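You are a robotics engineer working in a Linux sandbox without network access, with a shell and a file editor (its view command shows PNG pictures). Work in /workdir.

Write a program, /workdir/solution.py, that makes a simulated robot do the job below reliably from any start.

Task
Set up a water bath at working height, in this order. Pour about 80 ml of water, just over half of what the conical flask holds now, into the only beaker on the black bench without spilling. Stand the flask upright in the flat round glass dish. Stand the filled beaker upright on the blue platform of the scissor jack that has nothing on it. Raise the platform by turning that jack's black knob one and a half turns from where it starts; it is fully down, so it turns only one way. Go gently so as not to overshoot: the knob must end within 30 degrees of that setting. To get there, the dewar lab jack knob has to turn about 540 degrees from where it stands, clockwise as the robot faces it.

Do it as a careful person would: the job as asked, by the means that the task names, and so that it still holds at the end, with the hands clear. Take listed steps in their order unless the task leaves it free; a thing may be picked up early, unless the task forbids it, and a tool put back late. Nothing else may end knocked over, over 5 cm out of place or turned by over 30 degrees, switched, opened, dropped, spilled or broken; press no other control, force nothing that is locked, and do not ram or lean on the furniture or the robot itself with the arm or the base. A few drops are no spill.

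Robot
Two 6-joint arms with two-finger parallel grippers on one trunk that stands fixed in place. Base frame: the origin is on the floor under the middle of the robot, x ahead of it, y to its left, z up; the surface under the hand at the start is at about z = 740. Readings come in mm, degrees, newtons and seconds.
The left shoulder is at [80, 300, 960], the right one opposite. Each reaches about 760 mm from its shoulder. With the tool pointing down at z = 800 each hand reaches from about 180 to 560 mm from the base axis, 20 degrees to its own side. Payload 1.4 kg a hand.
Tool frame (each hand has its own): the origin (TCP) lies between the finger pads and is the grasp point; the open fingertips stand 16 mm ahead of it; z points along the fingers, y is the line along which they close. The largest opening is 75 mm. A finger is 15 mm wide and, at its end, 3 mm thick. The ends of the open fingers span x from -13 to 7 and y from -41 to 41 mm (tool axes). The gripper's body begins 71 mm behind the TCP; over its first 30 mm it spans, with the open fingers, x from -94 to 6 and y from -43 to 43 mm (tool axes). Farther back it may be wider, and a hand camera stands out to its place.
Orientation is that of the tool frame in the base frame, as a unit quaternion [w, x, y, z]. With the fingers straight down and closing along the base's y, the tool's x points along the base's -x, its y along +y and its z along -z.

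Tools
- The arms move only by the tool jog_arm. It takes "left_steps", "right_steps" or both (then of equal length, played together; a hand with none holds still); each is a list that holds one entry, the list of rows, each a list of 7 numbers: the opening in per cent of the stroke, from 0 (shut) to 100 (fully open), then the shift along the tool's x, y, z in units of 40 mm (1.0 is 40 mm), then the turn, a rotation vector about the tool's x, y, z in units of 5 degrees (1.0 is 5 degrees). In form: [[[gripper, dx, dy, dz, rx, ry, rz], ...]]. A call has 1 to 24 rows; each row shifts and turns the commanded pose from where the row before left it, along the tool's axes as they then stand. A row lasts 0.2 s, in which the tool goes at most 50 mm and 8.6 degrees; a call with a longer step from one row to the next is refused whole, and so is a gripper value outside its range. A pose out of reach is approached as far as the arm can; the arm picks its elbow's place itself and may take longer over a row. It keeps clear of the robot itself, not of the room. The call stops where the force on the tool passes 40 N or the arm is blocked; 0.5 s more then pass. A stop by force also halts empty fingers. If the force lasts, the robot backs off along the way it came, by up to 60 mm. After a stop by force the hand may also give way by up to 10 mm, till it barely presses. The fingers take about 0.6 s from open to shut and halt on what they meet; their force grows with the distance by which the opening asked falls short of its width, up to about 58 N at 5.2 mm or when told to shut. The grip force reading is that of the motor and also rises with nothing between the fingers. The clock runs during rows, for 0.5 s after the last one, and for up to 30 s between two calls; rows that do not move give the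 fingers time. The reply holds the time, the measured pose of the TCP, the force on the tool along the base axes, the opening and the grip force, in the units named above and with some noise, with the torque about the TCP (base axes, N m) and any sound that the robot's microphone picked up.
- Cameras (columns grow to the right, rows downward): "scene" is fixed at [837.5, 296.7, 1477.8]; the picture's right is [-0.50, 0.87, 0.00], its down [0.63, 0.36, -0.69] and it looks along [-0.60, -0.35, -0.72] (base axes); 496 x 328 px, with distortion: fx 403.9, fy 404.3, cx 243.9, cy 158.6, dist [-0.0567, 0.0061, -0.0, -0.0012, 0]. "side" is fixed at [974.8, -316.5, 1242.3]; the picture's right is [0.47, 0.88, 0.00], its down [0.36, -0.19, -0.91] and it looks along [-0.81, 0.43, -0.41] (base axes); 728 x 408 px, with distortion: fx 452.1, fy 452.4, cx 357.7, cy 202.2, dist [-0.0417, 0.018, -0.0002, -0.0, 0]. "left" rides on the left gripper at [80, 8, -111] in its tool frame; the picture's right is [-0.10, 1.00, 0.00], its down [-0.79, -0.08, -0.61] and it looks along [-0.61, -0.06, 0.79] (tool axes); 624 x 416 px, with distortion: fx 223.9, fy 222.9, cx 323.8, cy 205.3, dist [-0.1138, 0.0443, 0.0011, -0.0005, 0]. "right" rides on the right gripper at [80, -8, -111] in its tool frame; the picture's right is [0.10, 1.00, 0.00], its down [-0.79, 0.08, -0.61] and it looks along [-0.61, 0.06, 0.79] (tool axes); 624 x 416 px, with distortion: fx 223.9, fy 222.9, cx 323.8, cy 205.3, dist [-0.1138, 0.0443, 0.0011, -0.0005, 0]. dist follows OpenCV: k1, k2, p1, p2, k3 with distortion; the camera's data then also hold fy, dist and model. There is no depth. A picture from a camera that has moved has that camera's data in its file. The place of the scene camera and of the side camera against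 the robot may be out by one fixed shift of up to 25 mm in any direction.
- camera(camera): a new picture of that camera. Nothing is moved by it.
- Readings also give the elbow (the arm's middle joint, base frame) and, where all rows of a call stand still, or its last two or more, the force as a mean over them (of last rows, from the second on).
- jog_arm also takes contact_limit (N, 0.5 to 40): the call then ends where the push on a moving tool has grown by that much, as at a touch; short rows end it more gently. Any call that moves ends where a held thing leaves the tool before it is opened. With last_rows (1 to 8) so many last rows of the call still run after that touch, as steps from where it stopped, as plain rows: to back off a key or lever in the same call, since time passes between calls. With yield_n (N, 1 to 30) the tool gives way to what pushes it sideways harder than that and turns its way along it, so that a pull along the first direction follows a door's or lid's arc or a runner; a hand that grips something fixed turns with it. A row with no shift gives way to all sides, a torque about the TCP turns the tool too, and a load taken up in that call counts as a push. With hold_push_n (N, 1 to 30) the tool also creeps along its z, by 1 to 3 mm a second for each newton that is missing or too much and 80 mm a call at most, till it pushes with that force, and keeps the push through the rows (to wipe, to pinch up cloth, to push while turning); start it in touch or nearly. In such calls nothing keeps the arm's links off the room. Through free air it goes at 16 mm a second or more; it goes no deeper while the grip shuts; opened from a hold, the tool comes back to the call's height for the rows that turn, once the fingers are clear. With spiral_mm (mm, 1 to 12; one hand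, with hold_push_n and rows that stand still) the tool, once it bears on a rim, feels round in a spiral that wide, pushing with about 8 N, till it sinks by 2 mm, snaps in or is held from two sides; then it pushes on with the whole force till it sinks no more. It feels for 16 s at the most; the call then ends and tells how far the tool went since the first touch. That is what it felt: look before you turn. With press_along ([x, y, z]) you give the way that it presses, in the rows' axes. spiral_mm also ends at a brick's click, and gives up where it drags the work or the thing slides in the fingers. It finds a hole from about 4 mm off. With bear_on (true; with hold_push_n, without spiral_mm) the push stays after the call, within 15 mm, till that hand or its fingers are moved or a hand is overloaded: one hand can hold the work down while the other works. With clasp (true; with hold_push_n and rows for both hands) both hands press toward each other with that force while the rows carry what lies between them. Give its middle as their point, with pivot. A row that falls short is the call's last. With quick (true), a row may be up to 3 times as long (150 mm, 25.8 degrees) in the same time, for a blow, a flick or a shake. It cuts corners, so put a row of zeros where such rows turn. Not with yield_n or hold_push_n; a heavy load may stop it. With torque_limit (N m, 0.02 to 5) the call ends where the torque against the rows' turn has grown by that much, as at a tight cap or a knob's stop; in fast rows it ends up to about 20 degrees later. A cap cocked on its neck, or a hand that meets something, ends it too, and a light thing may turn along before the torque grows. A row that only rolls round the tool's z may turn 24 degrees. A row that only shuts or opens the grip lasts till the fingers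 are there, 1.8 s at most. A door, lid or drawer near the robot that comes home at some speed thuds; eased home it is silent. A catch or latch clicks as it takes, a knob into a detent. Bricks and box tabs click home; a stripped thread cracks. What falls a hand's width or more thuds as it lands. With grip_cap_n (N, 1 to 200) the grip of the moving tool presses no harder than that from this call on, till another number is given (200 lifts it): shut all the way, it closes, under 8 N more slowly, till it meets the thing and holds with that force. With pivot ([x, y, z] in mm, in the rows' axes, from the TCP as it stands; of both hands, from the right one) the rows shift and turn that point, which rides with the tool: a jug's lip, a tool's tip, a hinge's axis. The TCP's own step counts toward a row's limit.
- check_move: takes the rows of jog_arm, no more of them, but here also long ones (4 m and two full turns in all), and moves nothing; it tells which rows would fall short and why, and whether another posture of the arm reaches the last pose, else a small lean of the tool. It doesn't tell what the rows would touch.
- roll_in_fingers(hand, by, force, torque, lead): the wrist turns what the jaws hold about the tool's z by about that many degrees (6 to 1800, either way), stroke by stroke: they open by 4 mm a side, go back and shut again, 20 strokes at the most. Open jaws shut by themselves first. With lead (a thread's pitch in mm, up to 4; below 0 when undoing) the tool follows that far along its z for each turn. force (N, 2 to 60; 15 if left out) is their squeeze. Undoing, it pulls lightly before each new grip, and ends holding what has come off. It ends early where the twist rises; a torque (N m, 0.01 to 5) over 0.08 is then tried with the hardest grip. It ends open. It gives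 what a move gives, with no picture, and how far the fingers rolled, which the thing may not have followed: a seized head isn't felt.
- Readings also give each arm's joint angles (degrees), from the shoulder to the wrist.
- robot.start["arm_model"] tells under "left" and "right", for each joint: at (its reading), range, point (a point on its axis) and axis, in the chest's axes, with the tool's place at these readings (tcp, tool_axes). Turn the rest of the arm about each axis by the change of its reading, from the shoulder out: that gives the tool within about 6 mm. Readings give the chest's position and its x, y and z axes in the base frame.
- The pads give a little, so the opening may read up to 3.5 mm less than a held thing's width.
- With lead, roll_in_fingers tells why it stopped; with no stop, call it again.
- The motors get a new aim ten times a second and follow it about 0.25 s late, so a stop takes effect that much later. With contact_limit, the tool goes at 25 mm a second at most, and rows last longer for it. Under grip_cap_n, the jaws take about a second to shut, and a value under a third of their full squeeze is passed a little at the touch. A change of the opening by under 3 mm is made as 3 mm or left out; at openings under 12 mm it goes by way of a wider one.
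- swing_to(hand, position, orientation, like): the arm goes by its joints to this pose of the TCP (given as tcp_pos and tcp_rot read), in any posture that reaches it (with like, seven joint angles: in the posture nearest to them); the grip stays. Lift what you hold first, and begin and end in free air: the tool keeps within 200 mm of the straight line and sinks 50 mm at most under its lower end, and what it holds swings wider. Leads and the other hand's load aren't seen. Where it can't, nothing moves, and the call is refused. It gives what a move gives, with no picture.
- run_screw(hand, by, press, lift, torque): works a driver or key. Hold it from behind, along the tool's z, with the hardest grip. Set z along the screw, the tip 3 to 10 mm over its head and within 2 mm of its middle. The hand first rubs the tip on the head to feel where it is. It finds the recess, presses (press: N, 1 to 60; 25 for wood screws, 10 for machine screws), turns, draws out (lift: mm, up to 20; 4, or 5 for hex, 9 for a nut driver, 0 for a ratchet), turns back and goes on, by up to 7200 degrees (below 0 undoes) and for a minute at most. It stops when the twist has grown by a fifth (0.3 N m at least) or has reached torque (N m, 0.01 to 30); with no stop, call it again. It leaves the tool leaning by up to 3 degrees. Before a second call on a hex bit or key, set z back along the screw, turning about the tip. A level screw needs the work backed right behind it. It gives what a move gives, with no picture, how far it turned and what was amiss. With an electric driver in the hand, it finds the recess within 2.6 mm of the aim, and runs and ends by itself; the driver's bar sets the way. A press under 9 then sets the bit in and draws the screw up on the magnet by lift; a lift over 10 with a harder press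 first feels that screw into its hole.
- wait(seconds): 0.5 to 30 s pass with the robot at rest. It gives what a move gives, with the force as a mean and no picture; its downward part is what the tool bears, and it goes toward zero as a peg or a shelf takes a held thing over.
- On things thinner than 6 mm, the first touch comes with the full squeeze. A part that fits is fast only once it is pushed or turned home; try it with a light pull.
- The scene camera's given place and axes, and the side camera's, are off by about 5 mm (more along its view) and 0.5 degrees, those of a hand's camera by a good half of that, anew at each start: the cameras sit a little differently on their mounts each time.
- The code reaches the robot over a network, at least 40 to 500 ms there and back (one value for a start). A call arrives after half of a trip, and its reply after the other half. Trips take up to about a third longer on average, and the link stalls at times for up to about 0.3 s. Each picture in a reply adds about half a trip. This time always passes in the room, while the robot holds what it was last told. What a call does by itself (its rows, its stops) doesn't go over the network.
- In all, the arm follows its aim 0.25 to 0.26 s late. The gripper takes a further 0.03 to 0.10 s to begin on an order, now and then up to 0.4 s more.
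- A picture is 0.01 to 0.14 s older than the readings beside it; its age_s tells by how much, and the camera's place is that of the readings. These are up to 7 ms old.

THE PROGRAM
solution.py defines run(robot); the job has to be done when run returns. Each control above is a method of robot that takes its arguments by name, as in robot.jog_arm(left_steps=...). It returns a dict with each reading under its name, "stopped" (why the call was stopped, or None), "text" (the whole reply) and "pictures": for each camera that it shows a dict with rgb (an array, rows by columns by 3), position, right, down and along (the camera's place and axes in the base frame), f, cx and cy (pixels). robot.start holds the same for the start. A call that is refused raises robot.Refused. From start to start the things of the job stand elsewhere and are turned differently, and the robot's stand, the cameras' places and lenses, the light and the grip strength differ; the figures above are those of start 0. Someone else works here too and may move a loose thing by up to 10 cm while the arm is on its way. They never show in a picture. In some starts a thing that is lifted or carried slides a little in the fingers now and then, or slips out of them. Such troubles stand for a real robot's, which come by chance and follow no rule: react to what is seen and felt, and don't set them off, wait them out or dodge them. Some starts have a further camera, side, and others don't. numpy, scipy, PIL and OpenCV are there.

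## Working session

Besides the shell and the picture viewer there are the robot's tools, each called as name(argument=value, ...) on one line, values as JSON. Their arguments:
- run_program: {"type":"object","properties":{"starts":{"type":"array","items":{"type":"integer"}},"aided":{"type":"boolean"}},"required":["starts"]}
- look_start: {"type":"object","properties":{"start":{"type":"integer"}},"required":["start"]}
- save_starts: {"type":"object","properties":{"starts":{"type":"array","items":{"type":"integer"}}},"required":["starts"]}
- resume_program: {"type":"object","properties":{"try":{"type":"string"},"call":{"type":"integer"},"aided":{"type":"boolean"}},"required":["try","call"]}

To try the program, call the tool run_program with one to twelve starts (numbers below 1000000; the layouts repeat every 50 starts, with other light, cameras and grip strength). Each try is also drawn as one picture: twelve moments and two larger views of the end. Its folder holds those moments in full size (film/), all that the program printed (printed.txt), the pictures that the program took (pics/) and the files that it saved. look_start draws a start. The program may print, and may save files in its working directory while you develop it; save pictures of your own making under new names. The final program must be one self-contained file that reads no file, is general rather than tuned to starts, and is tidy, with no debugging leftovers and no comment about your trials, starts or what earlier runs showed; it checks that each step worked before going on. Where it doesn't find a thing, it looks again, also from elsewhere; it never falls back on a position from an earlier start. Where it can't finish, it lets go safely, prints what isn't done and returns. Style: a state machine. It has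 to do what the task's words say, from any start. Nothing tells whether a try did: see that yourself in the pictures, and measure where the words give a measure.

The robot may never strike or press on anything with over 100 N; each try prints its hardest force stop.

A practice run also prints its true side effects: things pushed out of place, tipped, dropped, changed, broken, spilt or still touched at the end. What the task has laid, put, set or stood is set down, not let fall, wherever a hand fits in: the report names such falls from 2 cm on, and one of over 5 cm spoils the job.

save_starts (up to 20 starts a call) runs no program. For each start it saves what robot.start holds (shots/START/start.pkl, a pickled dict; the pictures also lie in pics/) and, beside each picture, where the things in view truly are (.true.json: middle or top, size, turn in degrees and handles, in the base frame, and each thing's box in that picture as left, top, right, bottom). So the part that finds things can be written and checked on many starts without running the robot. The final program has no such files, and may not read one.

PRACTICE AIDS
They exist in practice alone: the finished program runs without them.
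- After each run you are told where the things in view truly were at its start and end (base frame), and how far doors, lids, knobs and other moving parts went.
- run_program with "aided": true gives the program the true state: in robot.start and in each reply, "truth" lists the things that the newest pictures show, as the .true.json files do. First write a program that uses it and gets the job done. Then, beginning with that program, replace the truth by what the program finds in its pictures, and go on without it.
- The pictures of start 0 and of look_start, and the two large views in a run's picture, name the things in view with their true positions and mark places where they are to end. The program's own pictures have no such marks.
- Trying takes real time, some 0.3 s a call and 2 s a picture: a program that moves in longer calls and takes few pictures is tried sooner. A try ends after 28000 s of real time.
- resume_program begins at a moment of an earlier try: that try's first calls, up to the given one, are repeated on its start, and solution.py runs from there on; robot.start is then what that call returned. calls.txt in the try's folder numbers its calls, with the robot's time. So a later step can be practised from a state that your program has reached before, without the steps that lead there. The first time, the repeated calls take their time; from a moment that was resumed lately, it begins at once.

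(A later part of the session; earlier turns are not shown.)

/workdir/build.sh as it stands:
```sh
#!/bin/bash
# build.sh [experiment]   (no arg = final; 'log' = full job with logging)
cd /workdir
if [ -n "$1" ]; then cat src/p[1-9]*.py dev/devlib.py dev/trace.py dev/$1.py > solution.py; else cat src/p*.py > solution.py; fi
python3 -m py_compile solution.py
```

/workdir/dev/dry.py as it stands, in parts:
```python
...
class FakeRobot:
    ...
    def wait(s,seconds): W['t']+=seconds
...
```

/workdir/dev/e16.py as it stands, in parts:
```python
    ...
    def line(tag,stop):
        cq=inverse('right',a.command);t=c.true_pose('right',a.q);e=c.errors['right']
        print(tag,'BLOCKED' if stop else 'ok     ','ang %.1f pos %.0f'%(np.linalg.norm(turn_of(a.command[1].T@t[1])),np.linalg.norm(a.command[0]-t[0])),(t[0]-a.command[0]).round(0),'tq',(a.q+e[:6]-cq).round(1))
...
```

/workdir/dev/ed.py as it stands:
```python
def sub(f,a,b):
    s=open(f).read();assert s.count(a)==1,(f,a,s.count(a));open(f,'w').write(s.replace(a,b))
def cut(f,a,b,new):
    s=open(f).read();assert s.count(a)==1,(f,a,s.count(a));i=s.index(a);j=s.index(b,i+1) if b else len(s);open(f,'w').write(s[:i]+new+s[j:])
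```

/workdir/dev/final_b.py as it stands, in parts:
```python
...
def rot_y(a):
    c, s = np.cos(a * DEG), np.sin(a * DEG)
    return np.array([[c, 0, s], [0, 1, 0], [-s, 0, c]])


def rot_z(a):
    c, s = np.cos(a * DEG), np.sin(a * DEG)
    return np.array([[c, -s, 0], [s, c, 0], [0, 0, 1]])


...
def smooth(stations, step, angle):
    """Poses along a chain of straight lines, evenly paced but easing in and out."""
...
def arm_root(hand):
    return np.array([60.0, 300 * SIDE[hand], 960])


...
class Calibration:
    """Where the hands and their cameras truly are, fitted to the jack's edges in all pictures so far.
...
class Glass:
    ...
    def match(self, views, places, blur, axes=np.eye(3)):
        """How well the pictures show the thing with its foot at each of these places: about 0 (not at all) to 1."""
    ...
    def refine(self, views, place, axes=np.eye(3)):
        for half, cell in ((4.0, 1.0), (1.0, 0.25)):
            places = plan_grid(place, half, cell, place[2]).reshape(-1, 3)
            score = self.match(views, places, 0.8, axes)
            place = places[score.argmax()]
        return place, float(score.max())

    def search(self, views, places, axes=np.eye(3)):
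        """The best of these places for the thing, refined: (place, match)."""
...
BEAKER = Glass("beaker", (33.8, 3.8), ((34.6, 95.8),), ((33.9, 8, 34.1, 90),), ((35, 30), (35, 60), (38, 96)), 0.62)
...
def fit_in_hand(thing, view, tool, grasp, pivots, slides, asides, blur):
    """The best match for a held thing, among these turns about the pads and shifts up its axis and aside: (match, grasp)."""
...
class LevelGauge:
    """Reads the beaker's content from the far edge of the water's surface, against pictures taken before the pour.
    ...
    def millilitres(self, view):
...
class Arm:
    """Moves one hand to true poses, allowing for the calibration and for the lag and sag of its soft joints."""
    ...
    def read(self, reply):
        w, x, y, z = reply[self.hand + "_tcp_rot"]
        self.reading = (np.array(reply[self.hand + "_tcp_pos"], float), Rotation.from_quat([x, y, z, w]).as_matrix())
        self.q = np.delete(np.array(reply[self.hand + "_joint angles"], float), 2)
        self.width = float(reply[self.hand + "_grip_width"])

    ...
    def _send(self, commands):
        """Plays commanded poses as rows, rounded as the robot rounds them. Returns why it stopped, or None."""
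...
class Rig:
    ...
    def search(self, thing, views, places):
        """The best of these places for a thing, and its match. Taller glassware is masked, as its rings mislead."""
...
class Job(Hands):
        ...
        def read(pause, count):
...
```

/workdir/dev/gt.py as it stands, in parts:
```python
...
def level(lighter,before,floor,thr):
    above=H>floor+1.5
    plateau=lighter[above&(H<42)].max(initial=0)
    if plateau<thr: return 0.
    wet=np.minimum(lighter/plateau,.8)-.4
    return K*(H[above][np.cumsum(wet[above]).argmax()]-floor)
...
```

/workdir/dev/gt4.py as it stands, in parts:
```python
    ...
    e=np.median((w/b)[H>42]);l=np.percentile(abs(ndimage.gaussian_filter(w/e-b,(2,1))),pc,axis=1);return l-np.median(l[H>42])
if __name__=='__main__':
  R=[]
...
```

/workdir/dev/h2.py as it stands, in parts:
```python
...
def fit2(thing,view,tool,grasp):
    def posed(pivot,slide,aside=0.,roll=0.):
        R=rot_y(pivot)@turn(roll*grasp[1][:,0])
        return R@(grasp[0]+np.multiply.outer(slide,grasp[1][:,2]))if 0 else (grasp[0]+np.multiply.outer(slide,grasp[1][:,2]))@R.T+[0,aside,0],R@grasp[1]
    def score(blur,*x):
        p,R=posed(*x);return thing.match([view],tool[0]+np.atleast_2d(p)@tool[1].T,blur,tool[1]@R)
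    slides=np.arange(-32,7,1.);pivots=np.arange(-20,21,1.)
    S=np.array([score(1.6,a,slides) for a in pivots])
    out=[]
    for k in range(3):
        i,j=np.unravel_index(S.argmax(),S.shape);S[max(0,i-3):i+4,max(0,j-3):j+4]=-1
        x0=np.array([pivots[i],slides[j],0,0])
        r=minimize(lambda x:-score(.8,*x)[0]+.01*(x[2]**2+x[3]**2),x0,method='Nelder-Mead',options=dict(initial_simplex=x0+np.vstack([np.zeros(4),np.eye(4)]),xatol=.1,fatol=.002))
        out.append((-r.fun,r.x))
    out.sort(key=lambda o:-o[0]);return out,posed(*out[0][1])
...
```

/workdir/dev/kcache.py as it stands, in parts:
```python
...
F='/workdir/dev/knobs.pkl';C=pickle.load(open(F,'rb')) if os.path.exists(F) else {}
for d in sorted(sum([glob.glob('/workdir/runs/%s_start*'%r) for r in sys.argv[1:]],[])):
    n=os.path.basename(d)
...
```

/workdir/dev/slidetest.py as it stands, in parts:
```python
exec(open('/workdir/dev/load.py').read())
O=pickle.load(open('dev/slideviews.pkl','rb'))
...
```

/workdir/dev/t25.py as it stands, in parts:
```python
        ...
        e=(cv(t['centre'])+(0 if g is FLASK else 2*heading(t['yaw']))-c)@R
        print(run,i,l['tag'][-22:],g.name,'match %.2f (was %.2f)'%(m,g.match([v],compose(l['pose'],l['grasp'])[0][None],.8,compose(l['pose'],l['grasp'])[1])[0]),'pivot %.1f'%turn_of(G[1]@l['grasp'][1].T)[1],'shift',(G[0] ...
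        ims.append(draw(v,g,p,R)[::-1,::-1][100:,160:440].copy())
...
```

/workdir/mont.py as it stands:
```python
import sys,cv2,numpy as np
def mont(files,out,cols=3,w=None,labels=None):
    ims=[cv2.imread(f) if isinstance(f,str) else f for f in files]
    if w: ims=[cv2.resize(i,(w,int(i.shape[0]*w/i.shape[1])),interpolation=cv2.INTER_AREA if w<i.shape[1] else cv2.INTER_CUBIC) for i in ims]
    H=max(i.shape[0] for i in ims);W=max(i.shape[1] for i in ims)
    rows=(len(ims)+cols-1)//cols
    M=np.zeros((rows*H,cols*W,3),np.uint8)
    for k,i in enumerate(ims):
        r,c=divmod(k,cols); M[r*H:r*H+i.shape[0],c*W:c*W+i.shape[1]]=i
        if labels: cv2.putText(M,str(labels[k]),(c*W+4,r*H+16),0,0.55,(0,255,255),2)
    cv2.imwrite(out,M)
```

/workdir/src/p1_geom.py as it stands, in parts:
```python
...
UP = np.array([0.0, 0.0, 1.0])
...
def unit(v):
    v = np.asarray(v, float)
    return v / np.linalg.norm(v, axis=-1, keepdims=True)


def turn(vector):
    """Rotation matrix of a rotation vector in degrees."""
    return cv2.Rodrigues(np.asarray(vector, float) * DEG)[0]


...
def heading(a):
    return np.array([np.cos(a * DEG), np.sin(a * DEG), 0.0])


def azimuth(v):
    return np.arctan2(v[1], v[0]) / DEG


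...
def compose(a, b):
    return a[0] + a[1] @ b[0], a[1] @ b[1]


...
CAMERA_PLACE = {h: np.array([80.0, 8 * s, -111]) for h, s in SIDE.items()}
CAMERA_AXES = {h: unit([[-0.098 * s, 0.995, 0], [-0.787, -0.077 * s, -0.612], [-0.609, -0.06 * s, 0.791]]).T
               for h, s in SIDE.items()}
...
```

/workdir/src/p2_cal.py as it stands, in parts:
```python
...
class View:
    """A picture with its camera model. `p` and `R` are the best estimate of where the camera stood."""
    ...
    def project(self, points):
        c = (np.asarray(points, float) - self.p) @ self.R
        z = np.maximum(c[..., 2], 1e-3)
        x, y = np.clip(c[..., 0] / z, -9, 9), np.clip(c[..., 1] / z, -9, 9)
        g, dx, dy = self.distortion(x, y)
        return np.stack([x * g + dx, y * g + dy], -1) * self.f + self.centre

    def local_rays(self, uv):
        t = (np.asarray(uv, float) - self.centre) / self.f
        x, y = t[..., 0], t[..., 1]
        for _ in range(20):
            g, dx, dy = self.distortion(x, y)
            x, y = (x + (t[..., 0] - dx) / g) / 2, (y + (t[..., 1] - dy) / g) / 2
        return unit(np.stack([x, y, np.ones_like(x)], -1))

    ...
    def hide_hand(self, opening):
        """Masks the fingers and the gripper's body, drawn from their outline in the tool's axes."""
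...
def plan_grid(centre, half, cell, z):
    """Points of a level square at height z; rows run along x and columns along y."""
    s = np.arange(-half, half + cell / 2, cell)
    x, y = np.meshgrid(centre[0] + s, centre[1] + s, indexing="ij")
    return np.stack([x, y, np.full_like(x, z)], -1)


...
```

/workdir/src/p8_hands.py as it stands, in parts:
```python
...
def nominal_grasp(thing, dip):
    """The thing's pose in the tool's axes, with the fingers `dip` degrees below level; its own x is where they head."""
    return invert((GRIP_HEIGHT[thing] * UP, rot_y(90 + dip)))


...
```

View /workdir/runs/065_start202/film.png

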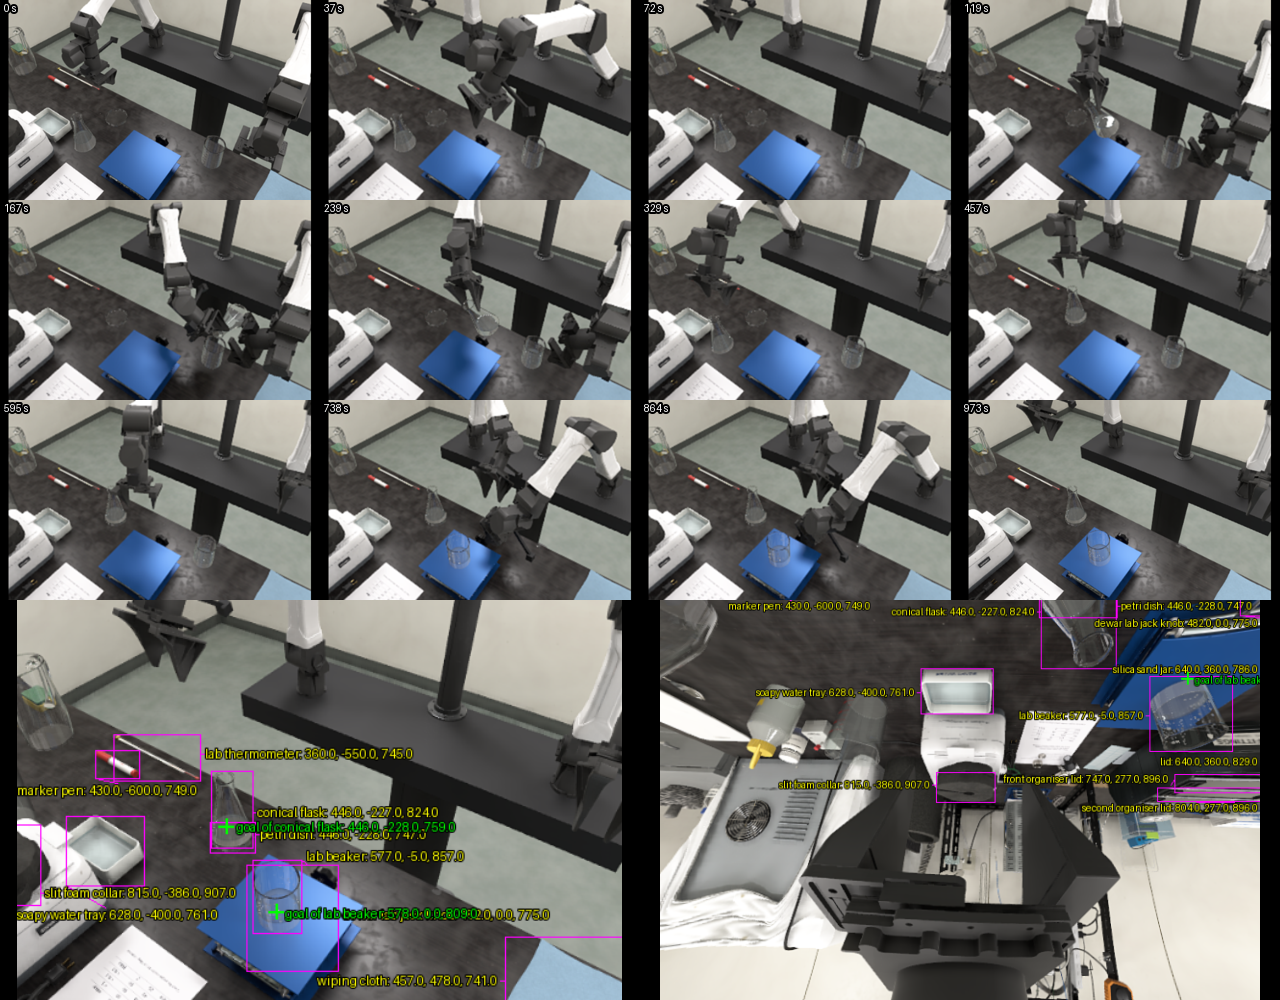

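```bash
cd /workdir && cat > dev/level.py <<'EOF'
"""Water level of unaided tries from their saved pictures: level.py RUN"""
exec(open('/workdir/dev/load.py').read())
import json
tiles=[]
for d in sorted(glob.glob('runs/%s_start*'%sys.argv[1])):
    C=[l.split() for l in open(d+'/calls.txt')];C=[(int(c[0]),c[3]) for c in C if len(c)>3 and c[0].isdigit()]
    waits=[n for n,k in C if k=='wait']
    if not waits: print(d,'no pour');continue
    P={int(f.split('/')[-1].split('_')[0]):f for f in glob.glob(d+'/pics/*_left.png')+glob.glob(d+'/pics/*_right.png')}
    def view(n):
        f=P[n];j=json.load(open(f[:-3]+'json'));j['rgb']=cv2.imread(f)[...,::-1];v=View(f.split('_')[-1][:-4],j);v.hide_hand(75);return v
    first=sorted(n for n in P if n<waits[0])[-2:];last=sorted(n for n in P if waits[-1]<n<=waits[-1]+3)
    V=[view(n) for n in last];v=V[-1];B=[view(n) for n in first]
    ray=v.R@v.local_rays(np.array([324.,115]));c=v.p+ray*(765-v.p[2])/ray[2]
    p,m=max((BEAKER.search(V,plan_grid(c,90,4.0,z).reshape(-1,3)) for z in range(710,775,6)),key=lambda f:f[1])
    best=(m,p,np.zeros(3));ray=unit(p-v.p)
    for lean in plan_grid((0,0),6,2,0).reshape(-1,3):
        for t in range(-18,19,3):
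            q,mm=BEAKER.refine([v],p+t*ray,turn(lean))
            if mm>best[0]: best=(mm,q,lean)
    m,p,lean=best
    for w in V+B: w.p,w.R=p+turn(lean).T@(w.p-p),turn(lean).T@w.R
    same=np.linalg.norm(B[0].p-v.p)<3
    ml=np.median([LevelGauge(B,p,0).millilitres(w) for w in V]) if same else np.nan
    print(d[-8:],'match %.2f'%m,'ml %.0f'%ml)
    k=4;u=v.project(p+38*UP).astype(int);im=np.mean([w.rgb[...,::-1] for w in V],0)
    im=cv2.copyMakeBorder(np.clip(255*(im/170)**0.8,0,255).astype(np.uint8),100,100,100,100,0)
    im=cv2.resize(im[u[1]+100-36:u[1]+100+44,u[0]+100-40:u[0]+100+40],None,fx=k,fy=k,interpolation=cv2.INTER_CUBIC)
    for vol,col in((70,(0,255,0)),(90,(0,0,255))):
        for a0 in(-60,-8,44):
            pts=[p+33.3*heading(azimuth(p-v.p)+a)+(3.5+vol/LevelGauge.ML_PER_MM)*UP for a in np.linspace(a0,a0+16,4)]
            cv2.polylines(im,[((v.project(np.array(pts))-u+[40,36]+.5)*k).astype(np.int32)],False,col,1)
    cv2.putText(im,'%s %.0f'%(d[-3:],ml),(4,16),0,.55,(0,255,255),1);tiles.append(im)
tiles+=[tiles[0]*0]*(-len(tiles)%4)
cv2.imwrite('/tmp/level.png',np.vstack([np.hstack(tiles[i:i+4]) for i in range(0,len(tiles),4)]))
EOF
time python3 dev/level.py 065
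```

```text
start200 match 1.05 ml nan
start201 match 1.03 ml nan
start202 match 1.12 ml nan
start203 match 1.11 ml nan
start204 match 1.11 ml nan
start205 match 1.11 ml nan
start206 match 1.08 ml nan
start207 match 1.11 ml nan
start208 match 1.04 ml nan
start209 match 1.12 ml nanTraceback (most recent call last):
  File "/workdir/dev/level.py", line 13, in <module>
    V=[view(n) for n in last];v=V[-1];B=[view(n) for n in first]
                                ~^^^^
IndexError: list index out of range

real	0m25.642s
user	0m25.447s
sys	0m0.261s
```

```bash
cd /workdir && grep -n "wait\|camera" runs/065_start210/calls.txt | awk '{printf "%s:%s ", $1,$4}' | sed 's/[0-9]*:\([0-9]*\):/\1:/g' | cut -c1-1100; echo; ls runs/065_start210/pics | grep png | tr '\n' ' ' | sed 's/.png//g' | cut -c1-1300
```

```text
9:camera 12:camera 15:camera 19:camera 22:camera 25:camera 28:camera 31:camera 34:camera 38:camera 41:camera 44:camera 48:camera 52:camera 55:camera 66:camera 83:camera 85:camera 88:camera 89:camera 91:wait 92:camera 94:wait 95:camera 97:wait 98:camera 100:wait 101:camera 103:wait 104:camera 106:wait 107:camera 109:wait 110:camera 112:wait 113:camera 115:wait 116:camera 118:wait 119:camera 121:wait 122:camera 124:wait 125:camera 127:wait 128:camera 130:wait 131:camera 133:wait 134:camera 135:camera 137:wait 138:camera 139:camera 141:wait 142:camera 143:camera 144:camera 148:camera 164:camera 180:camera 184:camera 187:camera 190:camera 199:camera 211:camera 217:camera 256:camera 259:camera 263:camera 267:camera 270:camera 280:camera 292:camera 305:camera 310:camera 319:camera 328:camera 337:camera 346:camera 355:camera 364:camera 373:camera 382:camera 391:camera 400:camera 409:camera 418:camera 427:camera 436:camera 445:camera 454:camera 463:camera 

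000_left 000_right 000_scene 000_side 011_right 015_right 019_right 024_left 028_left 032_left 035_left 039_left 042_left 047_right 051_right 054_right 060_left 065_right 068_right 082_right 103_right 105_left 109_left 110_left 113_left 117_left 120_left 124_left 127_left 131_left 134_left 138_left 141_left 145_left 148_left 151_left 155_left 158_left 162_left 163_left 166_left 167_left 171_left 172_left 173_left 177_right 195_right 213_right 217_right 220_right 224_right 234_right 246_right 253_right 294_right 298_right 302_left 306_left 309_left 320_left 333_left 347_left 352_right 362_right 372_right 381_right 391_right 400_right 410_right 419_right 429_right 438_right 448_right 457_right 467_right 476_right 486_right 495_right 505_right 514_right 
```

```bash
cd /workdir && python3 - <<'EOF'
exec(open('/workdir/dev/ed.py').read())
cut('dev/level.py',"    P={int(f.split","    def view(n):","""    F=sorted((f for f in glob.glob(d+'/pics/*.png') if '/000_' not in f),key=lambda f:int(f.split('/')[-1].split('_')[0]))
    cams=[n for n,k in C if k=='camera'];assert len(cams)==len(F),(len(cams),len(F));P=dict(zip(cams,F))
""")
EOF
time python3 dev/level.py 065
```

```text
start200 match 1.08 ml 77
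start201 match 1.05 ml 83
start202 match 1.12 ml 84
start203 match 1.10 ml 76
start204 match 1.10 ml 81
start205 match 1.13 ml 84
start206 match 1.07 ml 75
start207 match 1.09 ml 79
start208 match 1.05 ml 78
start209 match 1.13 ml 78
start210 match 1.05 ml 80
start211 match 1.12 ml 78
real	0m45.316s
user	0m44.371s
sys	0m0.985s
```

View /tmp/level.png

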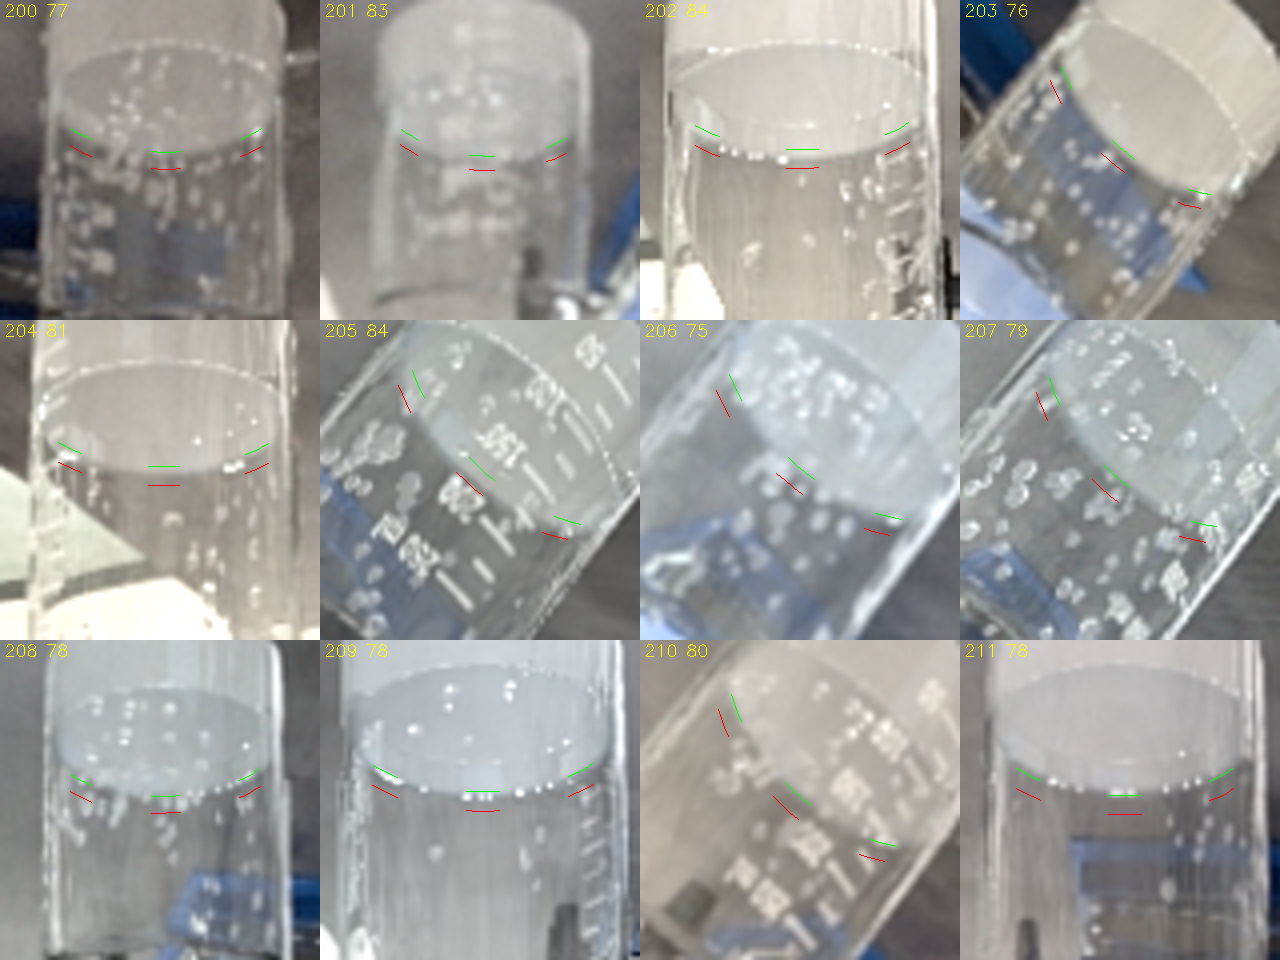

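```bash
cd /workdir && cat > /tmp/c.py <<'EOF'
import glob,json,cv2,numpy as np,sys
rows=[]
for s,xy in ((211,(408,217)),(209,(416,193))):
    d='/workdir/runs/065_start%d'%s
    F=sorted((f for f in glob.glob(d+'/pics/*_left.png') if '/000_' not in f),key=lambda f:int(f.split('/')[-1].split('_')[0]))
    J=[json.load(open(f[:-3]+'json')) for f in F]
    print(s,[(f.split('/')[-1][:3],np.round(j['position']).astype(int).tolist()) for f,j in list(zip(F,J))[-9:]])
    ims=[cv2.imread(f) for f in F[-7:]]
    rows.append(np.hstack([cv2.resize(i[20:330,170:480],None,fx=.6,fy=.6) for i in ims]))
cv2.imwrite('/tmp/c.png',np.vstack(rows)[::-1,::-1])
EOF
python3 /tmp/c.py | cut -c1-400
```

```text
211 [('172', [405, 429, 878]), ('173', [405, 429, 878]), ('174', [405, 429, 878]), ('300', [252, 259, 974]), ('304', [272, 358, 853]), ('307', [286, 344, 840]), ('319', [313, 318, 816]), ('329', [371, 87, 874]), ('342', [331, 110, 1011])]
209 [('166', [419, 406, 878]), ('167', [419, 406, 878]), ('168', [419, 406, 878]), ('289', [256, 235, 969]), ('294', [311, 360, 852]), ('297', [324, 343, 838]), ('308', [345, 311, 816]), ('319', [459, 70, 874]), ('333', [415, 87, 1007])]
```

View /tmp/c.png

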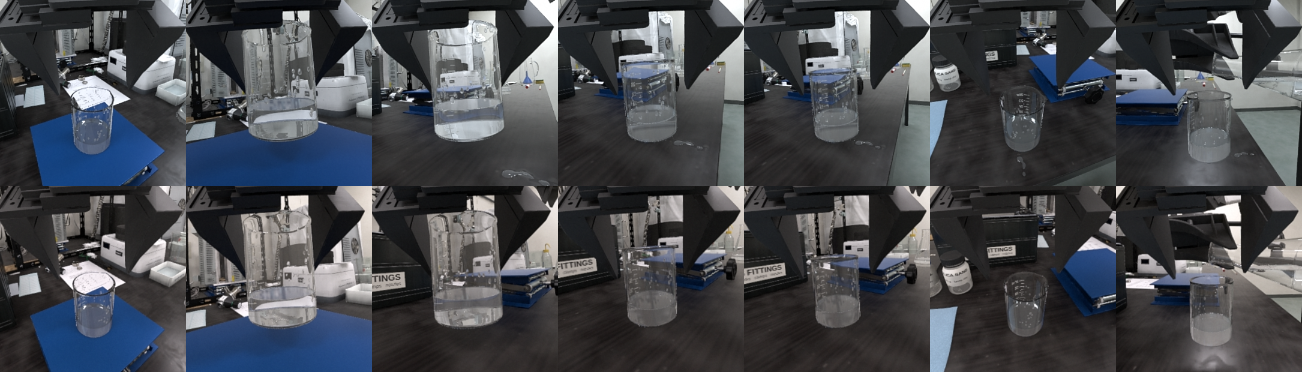

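```bash
cd /workdir && cat > /tmp/c.py <<'EOF'
import glob,json,cv2,numpy as np,sys
def L(s,n): return cv2.imread('/workdir/runs/065_start%d/pics/%03d_left.png'%(s,n))[::-1,::-1]
def Z(i,x,y,w,h,k): return cv2.resize(np.clip(255*(i[y:y+h,x:x+w]/220.)**.8,0,255).astype(np.uint8),None,fx=k,fy=k,interpolation=cv2.INTER_CUBIC)
a=np.hstack([Z(L(209,308),220,115,160,220,2.6),Z(L(211,319),220,115,160,220,2.6),Z(L(211,329),220,115,160,220,2.6)])
F=sorted(glob.glob('/workdir/runs/065_start209/pics/*_left.png'));N=[int(f.split('/')[-1][:3]) for f in F];print(N)
ns=[n for n in N if n<168];pick=[ns[8],ns[10],ns[-12],168]
b=np.hstack([Z(L(209,n),230,230,260,160,1.2) for n in pick]);print(pick)
cv2.imwrite('/tmp/c.png',np.vstack([a,b]))
EOF
python3 /tmp/c.py | cut -c1-400
```

```text
[0, 23, 27, 31, 34, 38, 42, 59, 101, 105, 106, 109, 113, 116, 120, 123, 127, 130, 134, 137, 140, 144, 147, 148, 152, 153, 156, 157, 161, 162, 166, 167, 168, 289, 294, 297, 308, 319, 333]
[101, 106, 140, 168]
```

View /tmp/c.png

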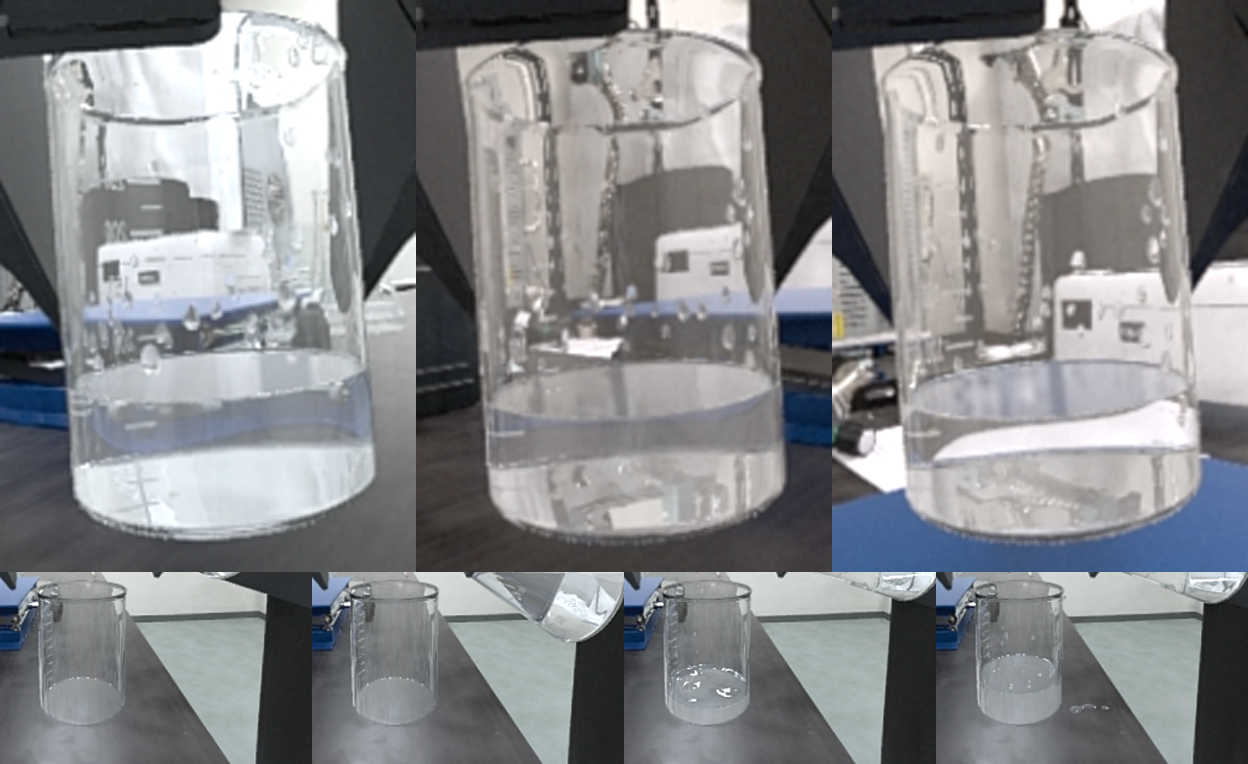

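```bash
cd /workdir && cat > dev/unwrap.py <<'EOF'
"""Unwraps the held beaker's wall from a close-up: unwrap.py RUN START:PIC ..."""
exec(open('/workdir/dev/load.py').read())
import json
from scipy.optimize import minimize
def load(f):
    j=json.load(open(f[:-3]+'json'));j['rgb']=cv2.imread(f)[...,::-1];v=View(f.split('_')[-1][:-4],j);return v
def fit(v):
    T=v.R@CAMERA_AXES[v.name].T;tool=(v.p-T@CAMERA_PLACE[v.name],T)
    m,g=fit_in_hand(BEAKER,v,tool,nominal_grasp(BEAKER,35),range(-12,13,2),np.arange(-9,9,1.5),(-3,-1.5,0,1.5,3),1.2)
    p,R=compose(tool,g);x=np.zeros(5)
    def pose(x):
        A=turn([x[3],x[4],0])@R;return p+48*R[:,2]+x[:3]-48*A[:,2],A
    for blur in(1.6,.8):
        x=minimize(lambda x:-BEAKER.match([v],pose(x)[0][None],blur,pose(x)[1])[0],x,method='Nelder-Mead',options=dict(initial_simplex=x+np.vstack([np.zeros(5),np.eye(5)*2]),xatol=.02,fatol=1e-4)).x
    return pose(x),BEAKER.match([v],pose(x)[0][None],.8,pose(x)[1])[0]
def unwrap(v,pose,az,z,r=33.6):
    p,R=pose;e=azimuth((v.p-p)@R)
    pts=r*np.array([heading(e+a) for a in az])+z[:,None,None]*UP
    uv=v.project(pts@R.T+p).astype(np.float32);return cv2.remap(np.ascontiguousarray(v.rgb[...,::-1]),uv[...,0],uv[...,1],cv2.INTER_CUBIC)
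if __name__=='__main__':
    out=[]
    for a in sys.argv[2:]:
        s,n=a.split(':');f=glob.glob('runs/%s_start%s/pics/%03d_*.png'%(sys.argv[1],s,int(n)))[0];v=load(f);pose,m=fit(v);print(a,'match %.2f'%m)
        z=np.arange(100,-4,-.25);im=unwrap(v,pose,np.arange(-90,270,.3),z)
        for h in range(0,101,10): y=int((100-h)*4);cv2.line(im,(0,y),(14,y),(0,255,255),1);cv2.putText(im,str(h),(16,y+4),0,.4,(0,255,255),1)
        y=int((100-3.5-80/3.484)*4)
        for x in range(0,1200,100): cv2.line(im,(x+40,y),(x+60,y),(0,0,255),1)
        out.append(im)
    cv2.imwrite('/tmp/u.png',np.vstack(out))
EOF
python3 dev/unwrap.py 065 209:308 211:319
```

```text
209:308 match 1.13
211:319 match 1.10
```

View /tmp/u.png

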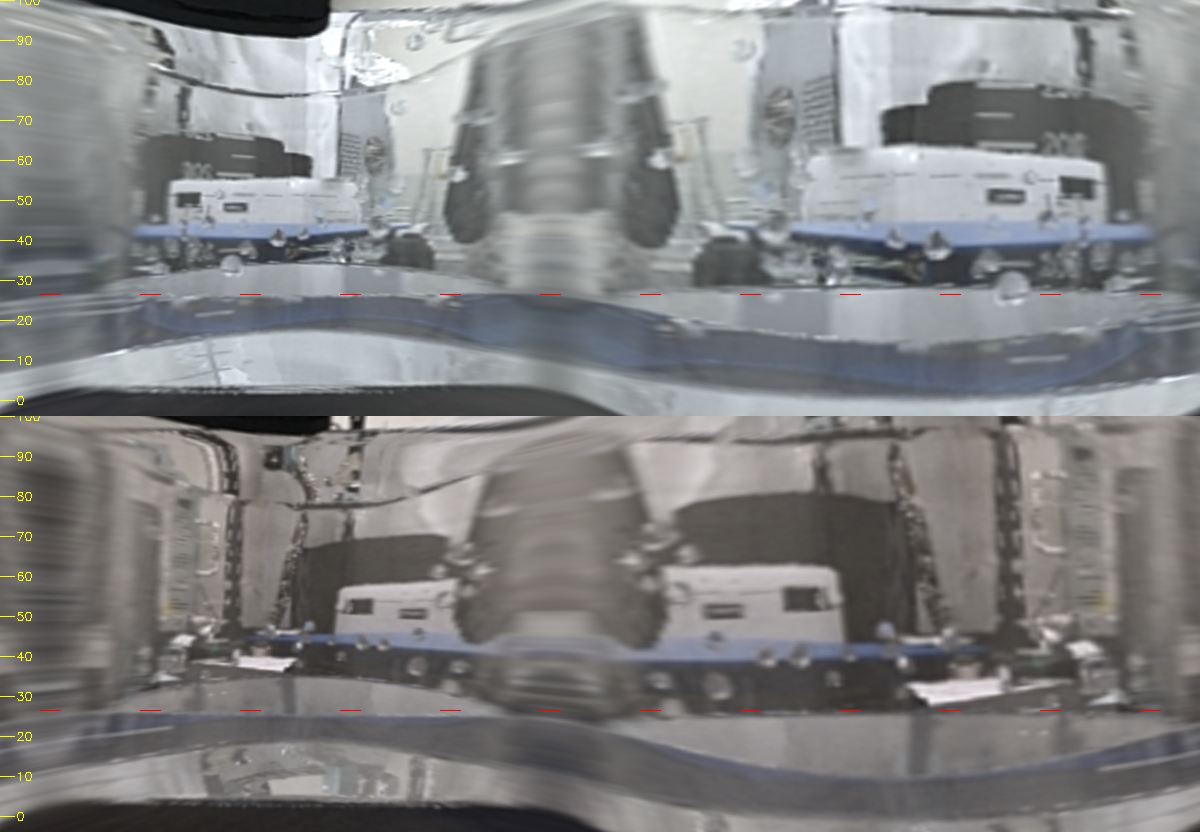

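```bash
cd /workdir && cat dev/e7.py | cut -c1-220; for s in 211 209 206 205 203 201; do python3 - $s <<'EOF'
import sys,glob,json
d='/workdir/runs/065_start'+sys.argv[1]
C=[l.split() for l in open(d+'/calls.txt')];cams=[int(c[0]) for c in C if len(c)>3 and c[3]=='camera']
F=sorted((f for f in glob.glob(d+'/pics/*.json') if '/000_' not in f),key=lambda f:int(f.split('/')[-1].split('_')[0]))
o=[(n,f.split('/')[-1][:-5],[round(x) for x in json.load(open(f))['position']]) for n,f in zip(cams,F) if 'left' in f and n>200]
print(sys.argv[1],[x for x in o if 860<x[2][2]<885][-2:])
EOF
done
```

```text
def run(robot):
    job=JOB[0]=Job(Spy(robot))
    try:
        del job.open_steps[1:]
        job.run();print('gauge',job.poured)
        h=job.helper;arm=job.arms[h];job.take(h,BEAKER,35,.17)
        o=job.jack.origin;az=azimuth(o-arm_root(h))
        p=holding(at_height(o-40*heading(az),BENCH+170.),az,arm.grasp);job.carry(h,p)
        arm.move((p[0],tool_axes(az,10)))
        c=arm.command
        for s in (1,-1):
            r=arm._send([(c[0],c[1]@rot_z(s*a)) for a in range(3,112,3)]);job.robot.wait(seconds=15);arm.glance();t=tv('lab beaker','tilt');print(r,t)
            if t>100: break
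            arm._send([(c[0],c[1]@rot_z(s*a)) for a in range(70,0,-5)])
    finally: finish(job)
211 [(290, '329_left', [371, 87, 874])]
209 [(281, '319_left', [459, 70, 874])]
206 [(296, '339_left', [421, 88, 868])]
205 [(291, '331_left', [378, 88, 871])]
203 [(320, '363_left', [421, 83, 873])]
201 [(279, '320_left', [424, 41, 868])]
```

```bash
cd /workdir && cat > dev/e17.py <<'EOF'

def run(robot):
    a=Arm(robot,'left',Calibration());a.opening=(a.width-4)/.75
    p,R=a.reading;az=azimuth(p-arm_root('left'));top=p+110*UP-40*heading(az)
    a._send(smooth([a.command,(top,R)],10,3))
    c=(top,rot_z(az)@rot_y(90-8));a._send(smooth([a.command,c],10,2))
    print(a._send([(c[0],c[1]@rot_z(x)) for x in np.arange(2,113,2)]));robot.wait(seconds=25);print(a.q,a.width)
EOF
cat src/p[1-9]*.py dev/e17.py > solution.py; python3 -m py_compile solution.py
```

```text
(no output)
```

resume_program(try="065_start211", call=290, aided=true)

```text
start 211: the program ran to its end; ended at 424 s after 7 calls; force stops 0; side effects: beaker a tipped; spilled 71 ml or g; beaker a is still touched; something was spilt; picture: runs/066_start211/film.png
truly, at the start (base frame, mm): conical flask middle [535.0, -201.0, 812.0], turned 41.0 degrees; lab beaker middle [408.0, 217.0, 787.0], turned 102.0 degrees; petri dish middle [374.0, -307.0, 747.0], turned 119.0 degrees; dewar lab jack top top [480.0, 0.0, 796.0], turned -90.0 degrees; dewar lab jack knob middle [383.0, 0.0, 768.0], turned to -0.0 degrees (shut 0.0, open 5040.0); lid middle [540.0, 360.0, 829.0], turned -90.0 degrees; silica sand jar middle [540.0, 360.0, 786.0], turned -90.0 degrees; lid middle [540.0, 440.0, 829.0], turned -90.0 degrees; soapy water tray middle [528.0, -400.0, 761.0], turned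 -90.0 degrees; silica gel jar middle [540.0, 440.0, 786.0], turned -90.0 degrees; wiping cloth middle [357.0, 478.0, 741.0], its own corners [[234.0, 604.0, 741.0], [230.0, 365.0, 741.0], [471.0, 358.0, 741.0], [476.0, 597.0, 741.0]], 100% lying open; front organiser lid middle [647.0, 277.0, 896.0], turned to -0.0 degrees (shut 0.0, open 100.0); second organiser lid middle [704.0, 277.0, 896.0], turned to -0.0 degrees (shut 0.0, open 100.0); ultrasonic cleaner start key middle [704.0, -293.0, 815.0], slid to -0.0 (shut 0.0, open 2.0); dewar lab jack upper inner arm middle [448.0, 0.0, 779.0], turned to -0.0 degrees (shut -2.0, open 62.0); dewar lab jack thrust collar middle [390.0, 0.0, 768.0], slid to -0.0 (shut -2.0, open 70.0)
truly, at the end (base frame, mm): conical flask middle [375.0, -308.0, 824.0], turned 26.0 degrees; lab beaker middle [455.0, 19.0, 996.0], turned 122.0 degrees; petri dish middle [376.0, -308.0, 747.0], turned 118.0 degrees; dewar lab jack top top [480.0, 0.0, 796.0], turned -90.0 degrees; dewar lab jack knob middle [383.0, 0.0, 768.0], turned to -0.0 degrees (shut 0.0, open 5040.0); dewar lab jack platform middle [480.0, 0.0, 793.0], slid to -0.0 (shut 0.0, open 126.0); dewar lab jack upper inner arm middle [448.0, 0.0, 779.0], turned to -0.0 degrees (shut -2.0, open 62.0); dewar lab jack upper outer arm middle [512.0, 0.0, 779.0], turned to -0.0 degrees (shut -2.0, open 62.0); dewar lab jack lower inner arm middle [436.0, 0.0, 764.0], turned to -0.0 degrees (shut -2.0, open 62.0); dewar lab jack lower outer arm middle [524.0, 0.0, 764.0], turned to -0.0 degrees (shut -2.0, open 62.0); dewar lab jack middle [480.0, 0.0, 748.0], turned -90.0 degrees; front organiser lid middle [647.0, 277.0, 896.0], turned to -0.0 degrees (shut 0.0, open 100.0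); soapy water tray middle [528.0, -400.0, 761.0], turned -90.0 degrees; slit foam collar middle [715.0, -386.0, 907.0]; foam pad middle [712.0, -384.0, 882.0]; ultrasonic cleaner lid middle [712.0, -396.0, 867.0], turned to -0.0 degrees (shut 0.0, open 100.0)
truly, parts that move: dewar lab jack knob turns from 0 (shut) to 5040 (open) degrees: -0 at the start, -0 to -0 on the way, -0 at the end; front organiser lid turns from 0 (shut) to 100 (open) degrees: -0 at the start, -0 to -0 on the way, -0 at the end; second organiser lid turns from 0 (shut) to 100 (open) degrees: -0 at the start, -0 to -0 on the way, -0 at the end; ultrasonic cleaner start key slides from 0 (shut) to 2 (open) mm: -0 at the start, -0 to -0 on the way, -0 at the end; dewar lab jack upper inner arm turns from -2 (shut) to 62 (open) degrees: -0 at the start, -0 to -0 on the way, -0 at the end; dewar lab jack thrust collar slides from -2 (shut) to 70 (open) mm: -0 at the start, -0 to -0 on the way, -0 at the end; dewar lab jack platform slides from 0 (shut) to 126 (open) mm: -0 at the start, -0 to -0 on the way, -0 at the end; dewar lab jack lower inner arm turns from -2 (shut) to 62 (open) degrees: -0 at the start, -0 to -0 on the way, -0 at the end
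None
[  43.5   30.2  140.5  -86.8   98.6 -104.5] 68.4
```

resume_program(try="065_start209", call=281, aided=true)

```text
start 209: the program ran to its end; ended at 419 s after 6 calls; force stops 0; side effects: beaker a tipped; spilled 77 ml or g; beaker a is still touched; something was spilt; picture: runs/067_start209/film.png
truly, at the start (base frame, mm): conical flask middle [627.0, -212.0, 812.0], turned 88.0 degrees; lab beaker middle [416.0, 193.0, 787.0], turned 73.0 degrees; petri dish middle [522.0, -310.0, 747.0], turned -172.0 degrees; dewar lab jack top top [580.0, 0.0, 796.0], turned -90.0 degrees; dewar lab jack knob middle [483.0, 0.0, 768.0], turned to -0.0 degrees (shut 0.0, open 5040.0); wiping cloth middle [457.0, 478.0, 741.0], its own corners [[334.0, 604.0, 741.0], [330.0, 365.0, 741.0], [571.0, 358.0, 741.0], [576.0, 597.0, 741.0]], 100% lying open; lid middle [640.0, 360.0, 829.0], turned -90.0 degrees; silica sand jar middle [640.0, 360.0, 786.0], turned -90.0 degrees; soapy water tray middle [628.0, -400.0, 761.0], turned -90.0 degrees; lid middle [640.0, 440.0, 829.0], turned -90.0 degrees; lab thermometer middle [360.0, -550.0, 745.0], turned -90.0 degrees; silica gel jar middle [640.0, 440.0, 786.0], turned -90.0 degrees; dewar lab jack thrust collar middle [490.0, 0.0, 768.0], slid to -0.0 (shut -2.0, open 70.0); marker pen middle [430.0, -600.0, 749.0], turned -90.0 degrees; dewar lab jack lower inner arm middle [536.0, 0.0, 764.0], turned to -0.0 degrees (shut -2.0, open 62.0); dewar lab jack upper inner arm middle [548.0, 0.0, 779.0], turned to -0.0 degrees (shut -2.0, open 62.0)
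truly, at the end (base frame, mm): conical flask middle [522.0, -312.0, 824.0], turned 77.0 degrees; lab beaker middle [553.0, 8.0, 979.0], turned 146.0 degrees; petri dish middle [523.0, -312.0, 747.0], turned -174.0 degrees; dewar lab jack top top [580.0, 0.0, 796.0], turned -90.0 degrees; dewar lab jack knob middle [483.0, 0.0, 768.0], turned to -0.0 degrees (shut 0.0, open 5040.0); dewar lab jack platform middle [580.0, 0.0, 793.0], slid to -0.0 (shut 0.0, open 126.0); dewar lab jack upper outer arm middle [612.0, 0.0, 779.0], turned to -0.0 degrees (shut -2.0, open 62.0); dewar lab jack lower inner arm middle [536.0, 0.0, 764.0], turned to -0.0 degrees (shut -2.0, open 62.0); dewar lab jack thrust collar middle [490.0, 0.0, 768.0], slid to -0.0 (shut -2.0, open 70.0); dewar lab jack lower outer arm middle [624.0, 0.0, 764.0], turned to -0.0 degrees (shut -2.0, open 62.0); dewar lab jack middle [580.0, 0.0, 748.0], turned -90.0 degrees; front organiser lid middle [747.0, 277.0, 896.0], turned to -0.0 degrees (shut 0.0, open 100.0); second organiser lid middle [804.0, 277.0, 896.0], turned to -0.0 degrees (shut 0.0, open 100.0); lid middle [640.0, 360.0, 829.0], turned -90.0 degrees; method sheet middle [834.0, -146.0, 740.0], its own corners [[707.0, -53.0, 740.0], [705.0, -235.0, 740.0], [962.0, -239.0, 740.0], [964.0, -57.0, 740.0]], 100% lying open; soapy water tray middle [628.0, -400.0, 761.0], turned -90.0 degrees
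truly, parts that move: dewar lab jack knob turns from 0 (shut) to 5040 (open) degrees: -0 at the start, -0 to -0 on the way, -0 at the end; dewar lab jack thrust collar slides from -2 (shut) to 70 (open) mm: -0 at the start, -0 to -0 on the way, -0 at the end; dewar lab jack lower inner arm turns from -2 (shut) to 62 (open) degrees: -0 at the start, -0 to -0 on the way, -0 at the end; dewar lab jack upper inner arm turns from -2 (shut) to 62 (open) degrees: -0 at the start, -0 to -0 on the way, -0 at the end; front organiser lid turns from 0 (shut) to 100 (open) degrees: -0 at the start, -0 to -0 on the way, -0 at the end; dewar lab jack platform slides from 0 (shut) to 126 (open) mm: -0 at the start, -0 to -0 on the way, -0 at the end; dewar lab jack upper outer arm turns from -2 (shut) to 62 (open) degrees: -0 at the start, -0 to -0 on the way, -0 at the end; dewar lab jack lower outer arm turns from -2 (shut) to 62 (open) degrees: -0 at the start, -0 to -0 on the way, -0 at the end
None
[  37.1   41.9  119.9  -79.8   96.7 -112.6] 68.2
```

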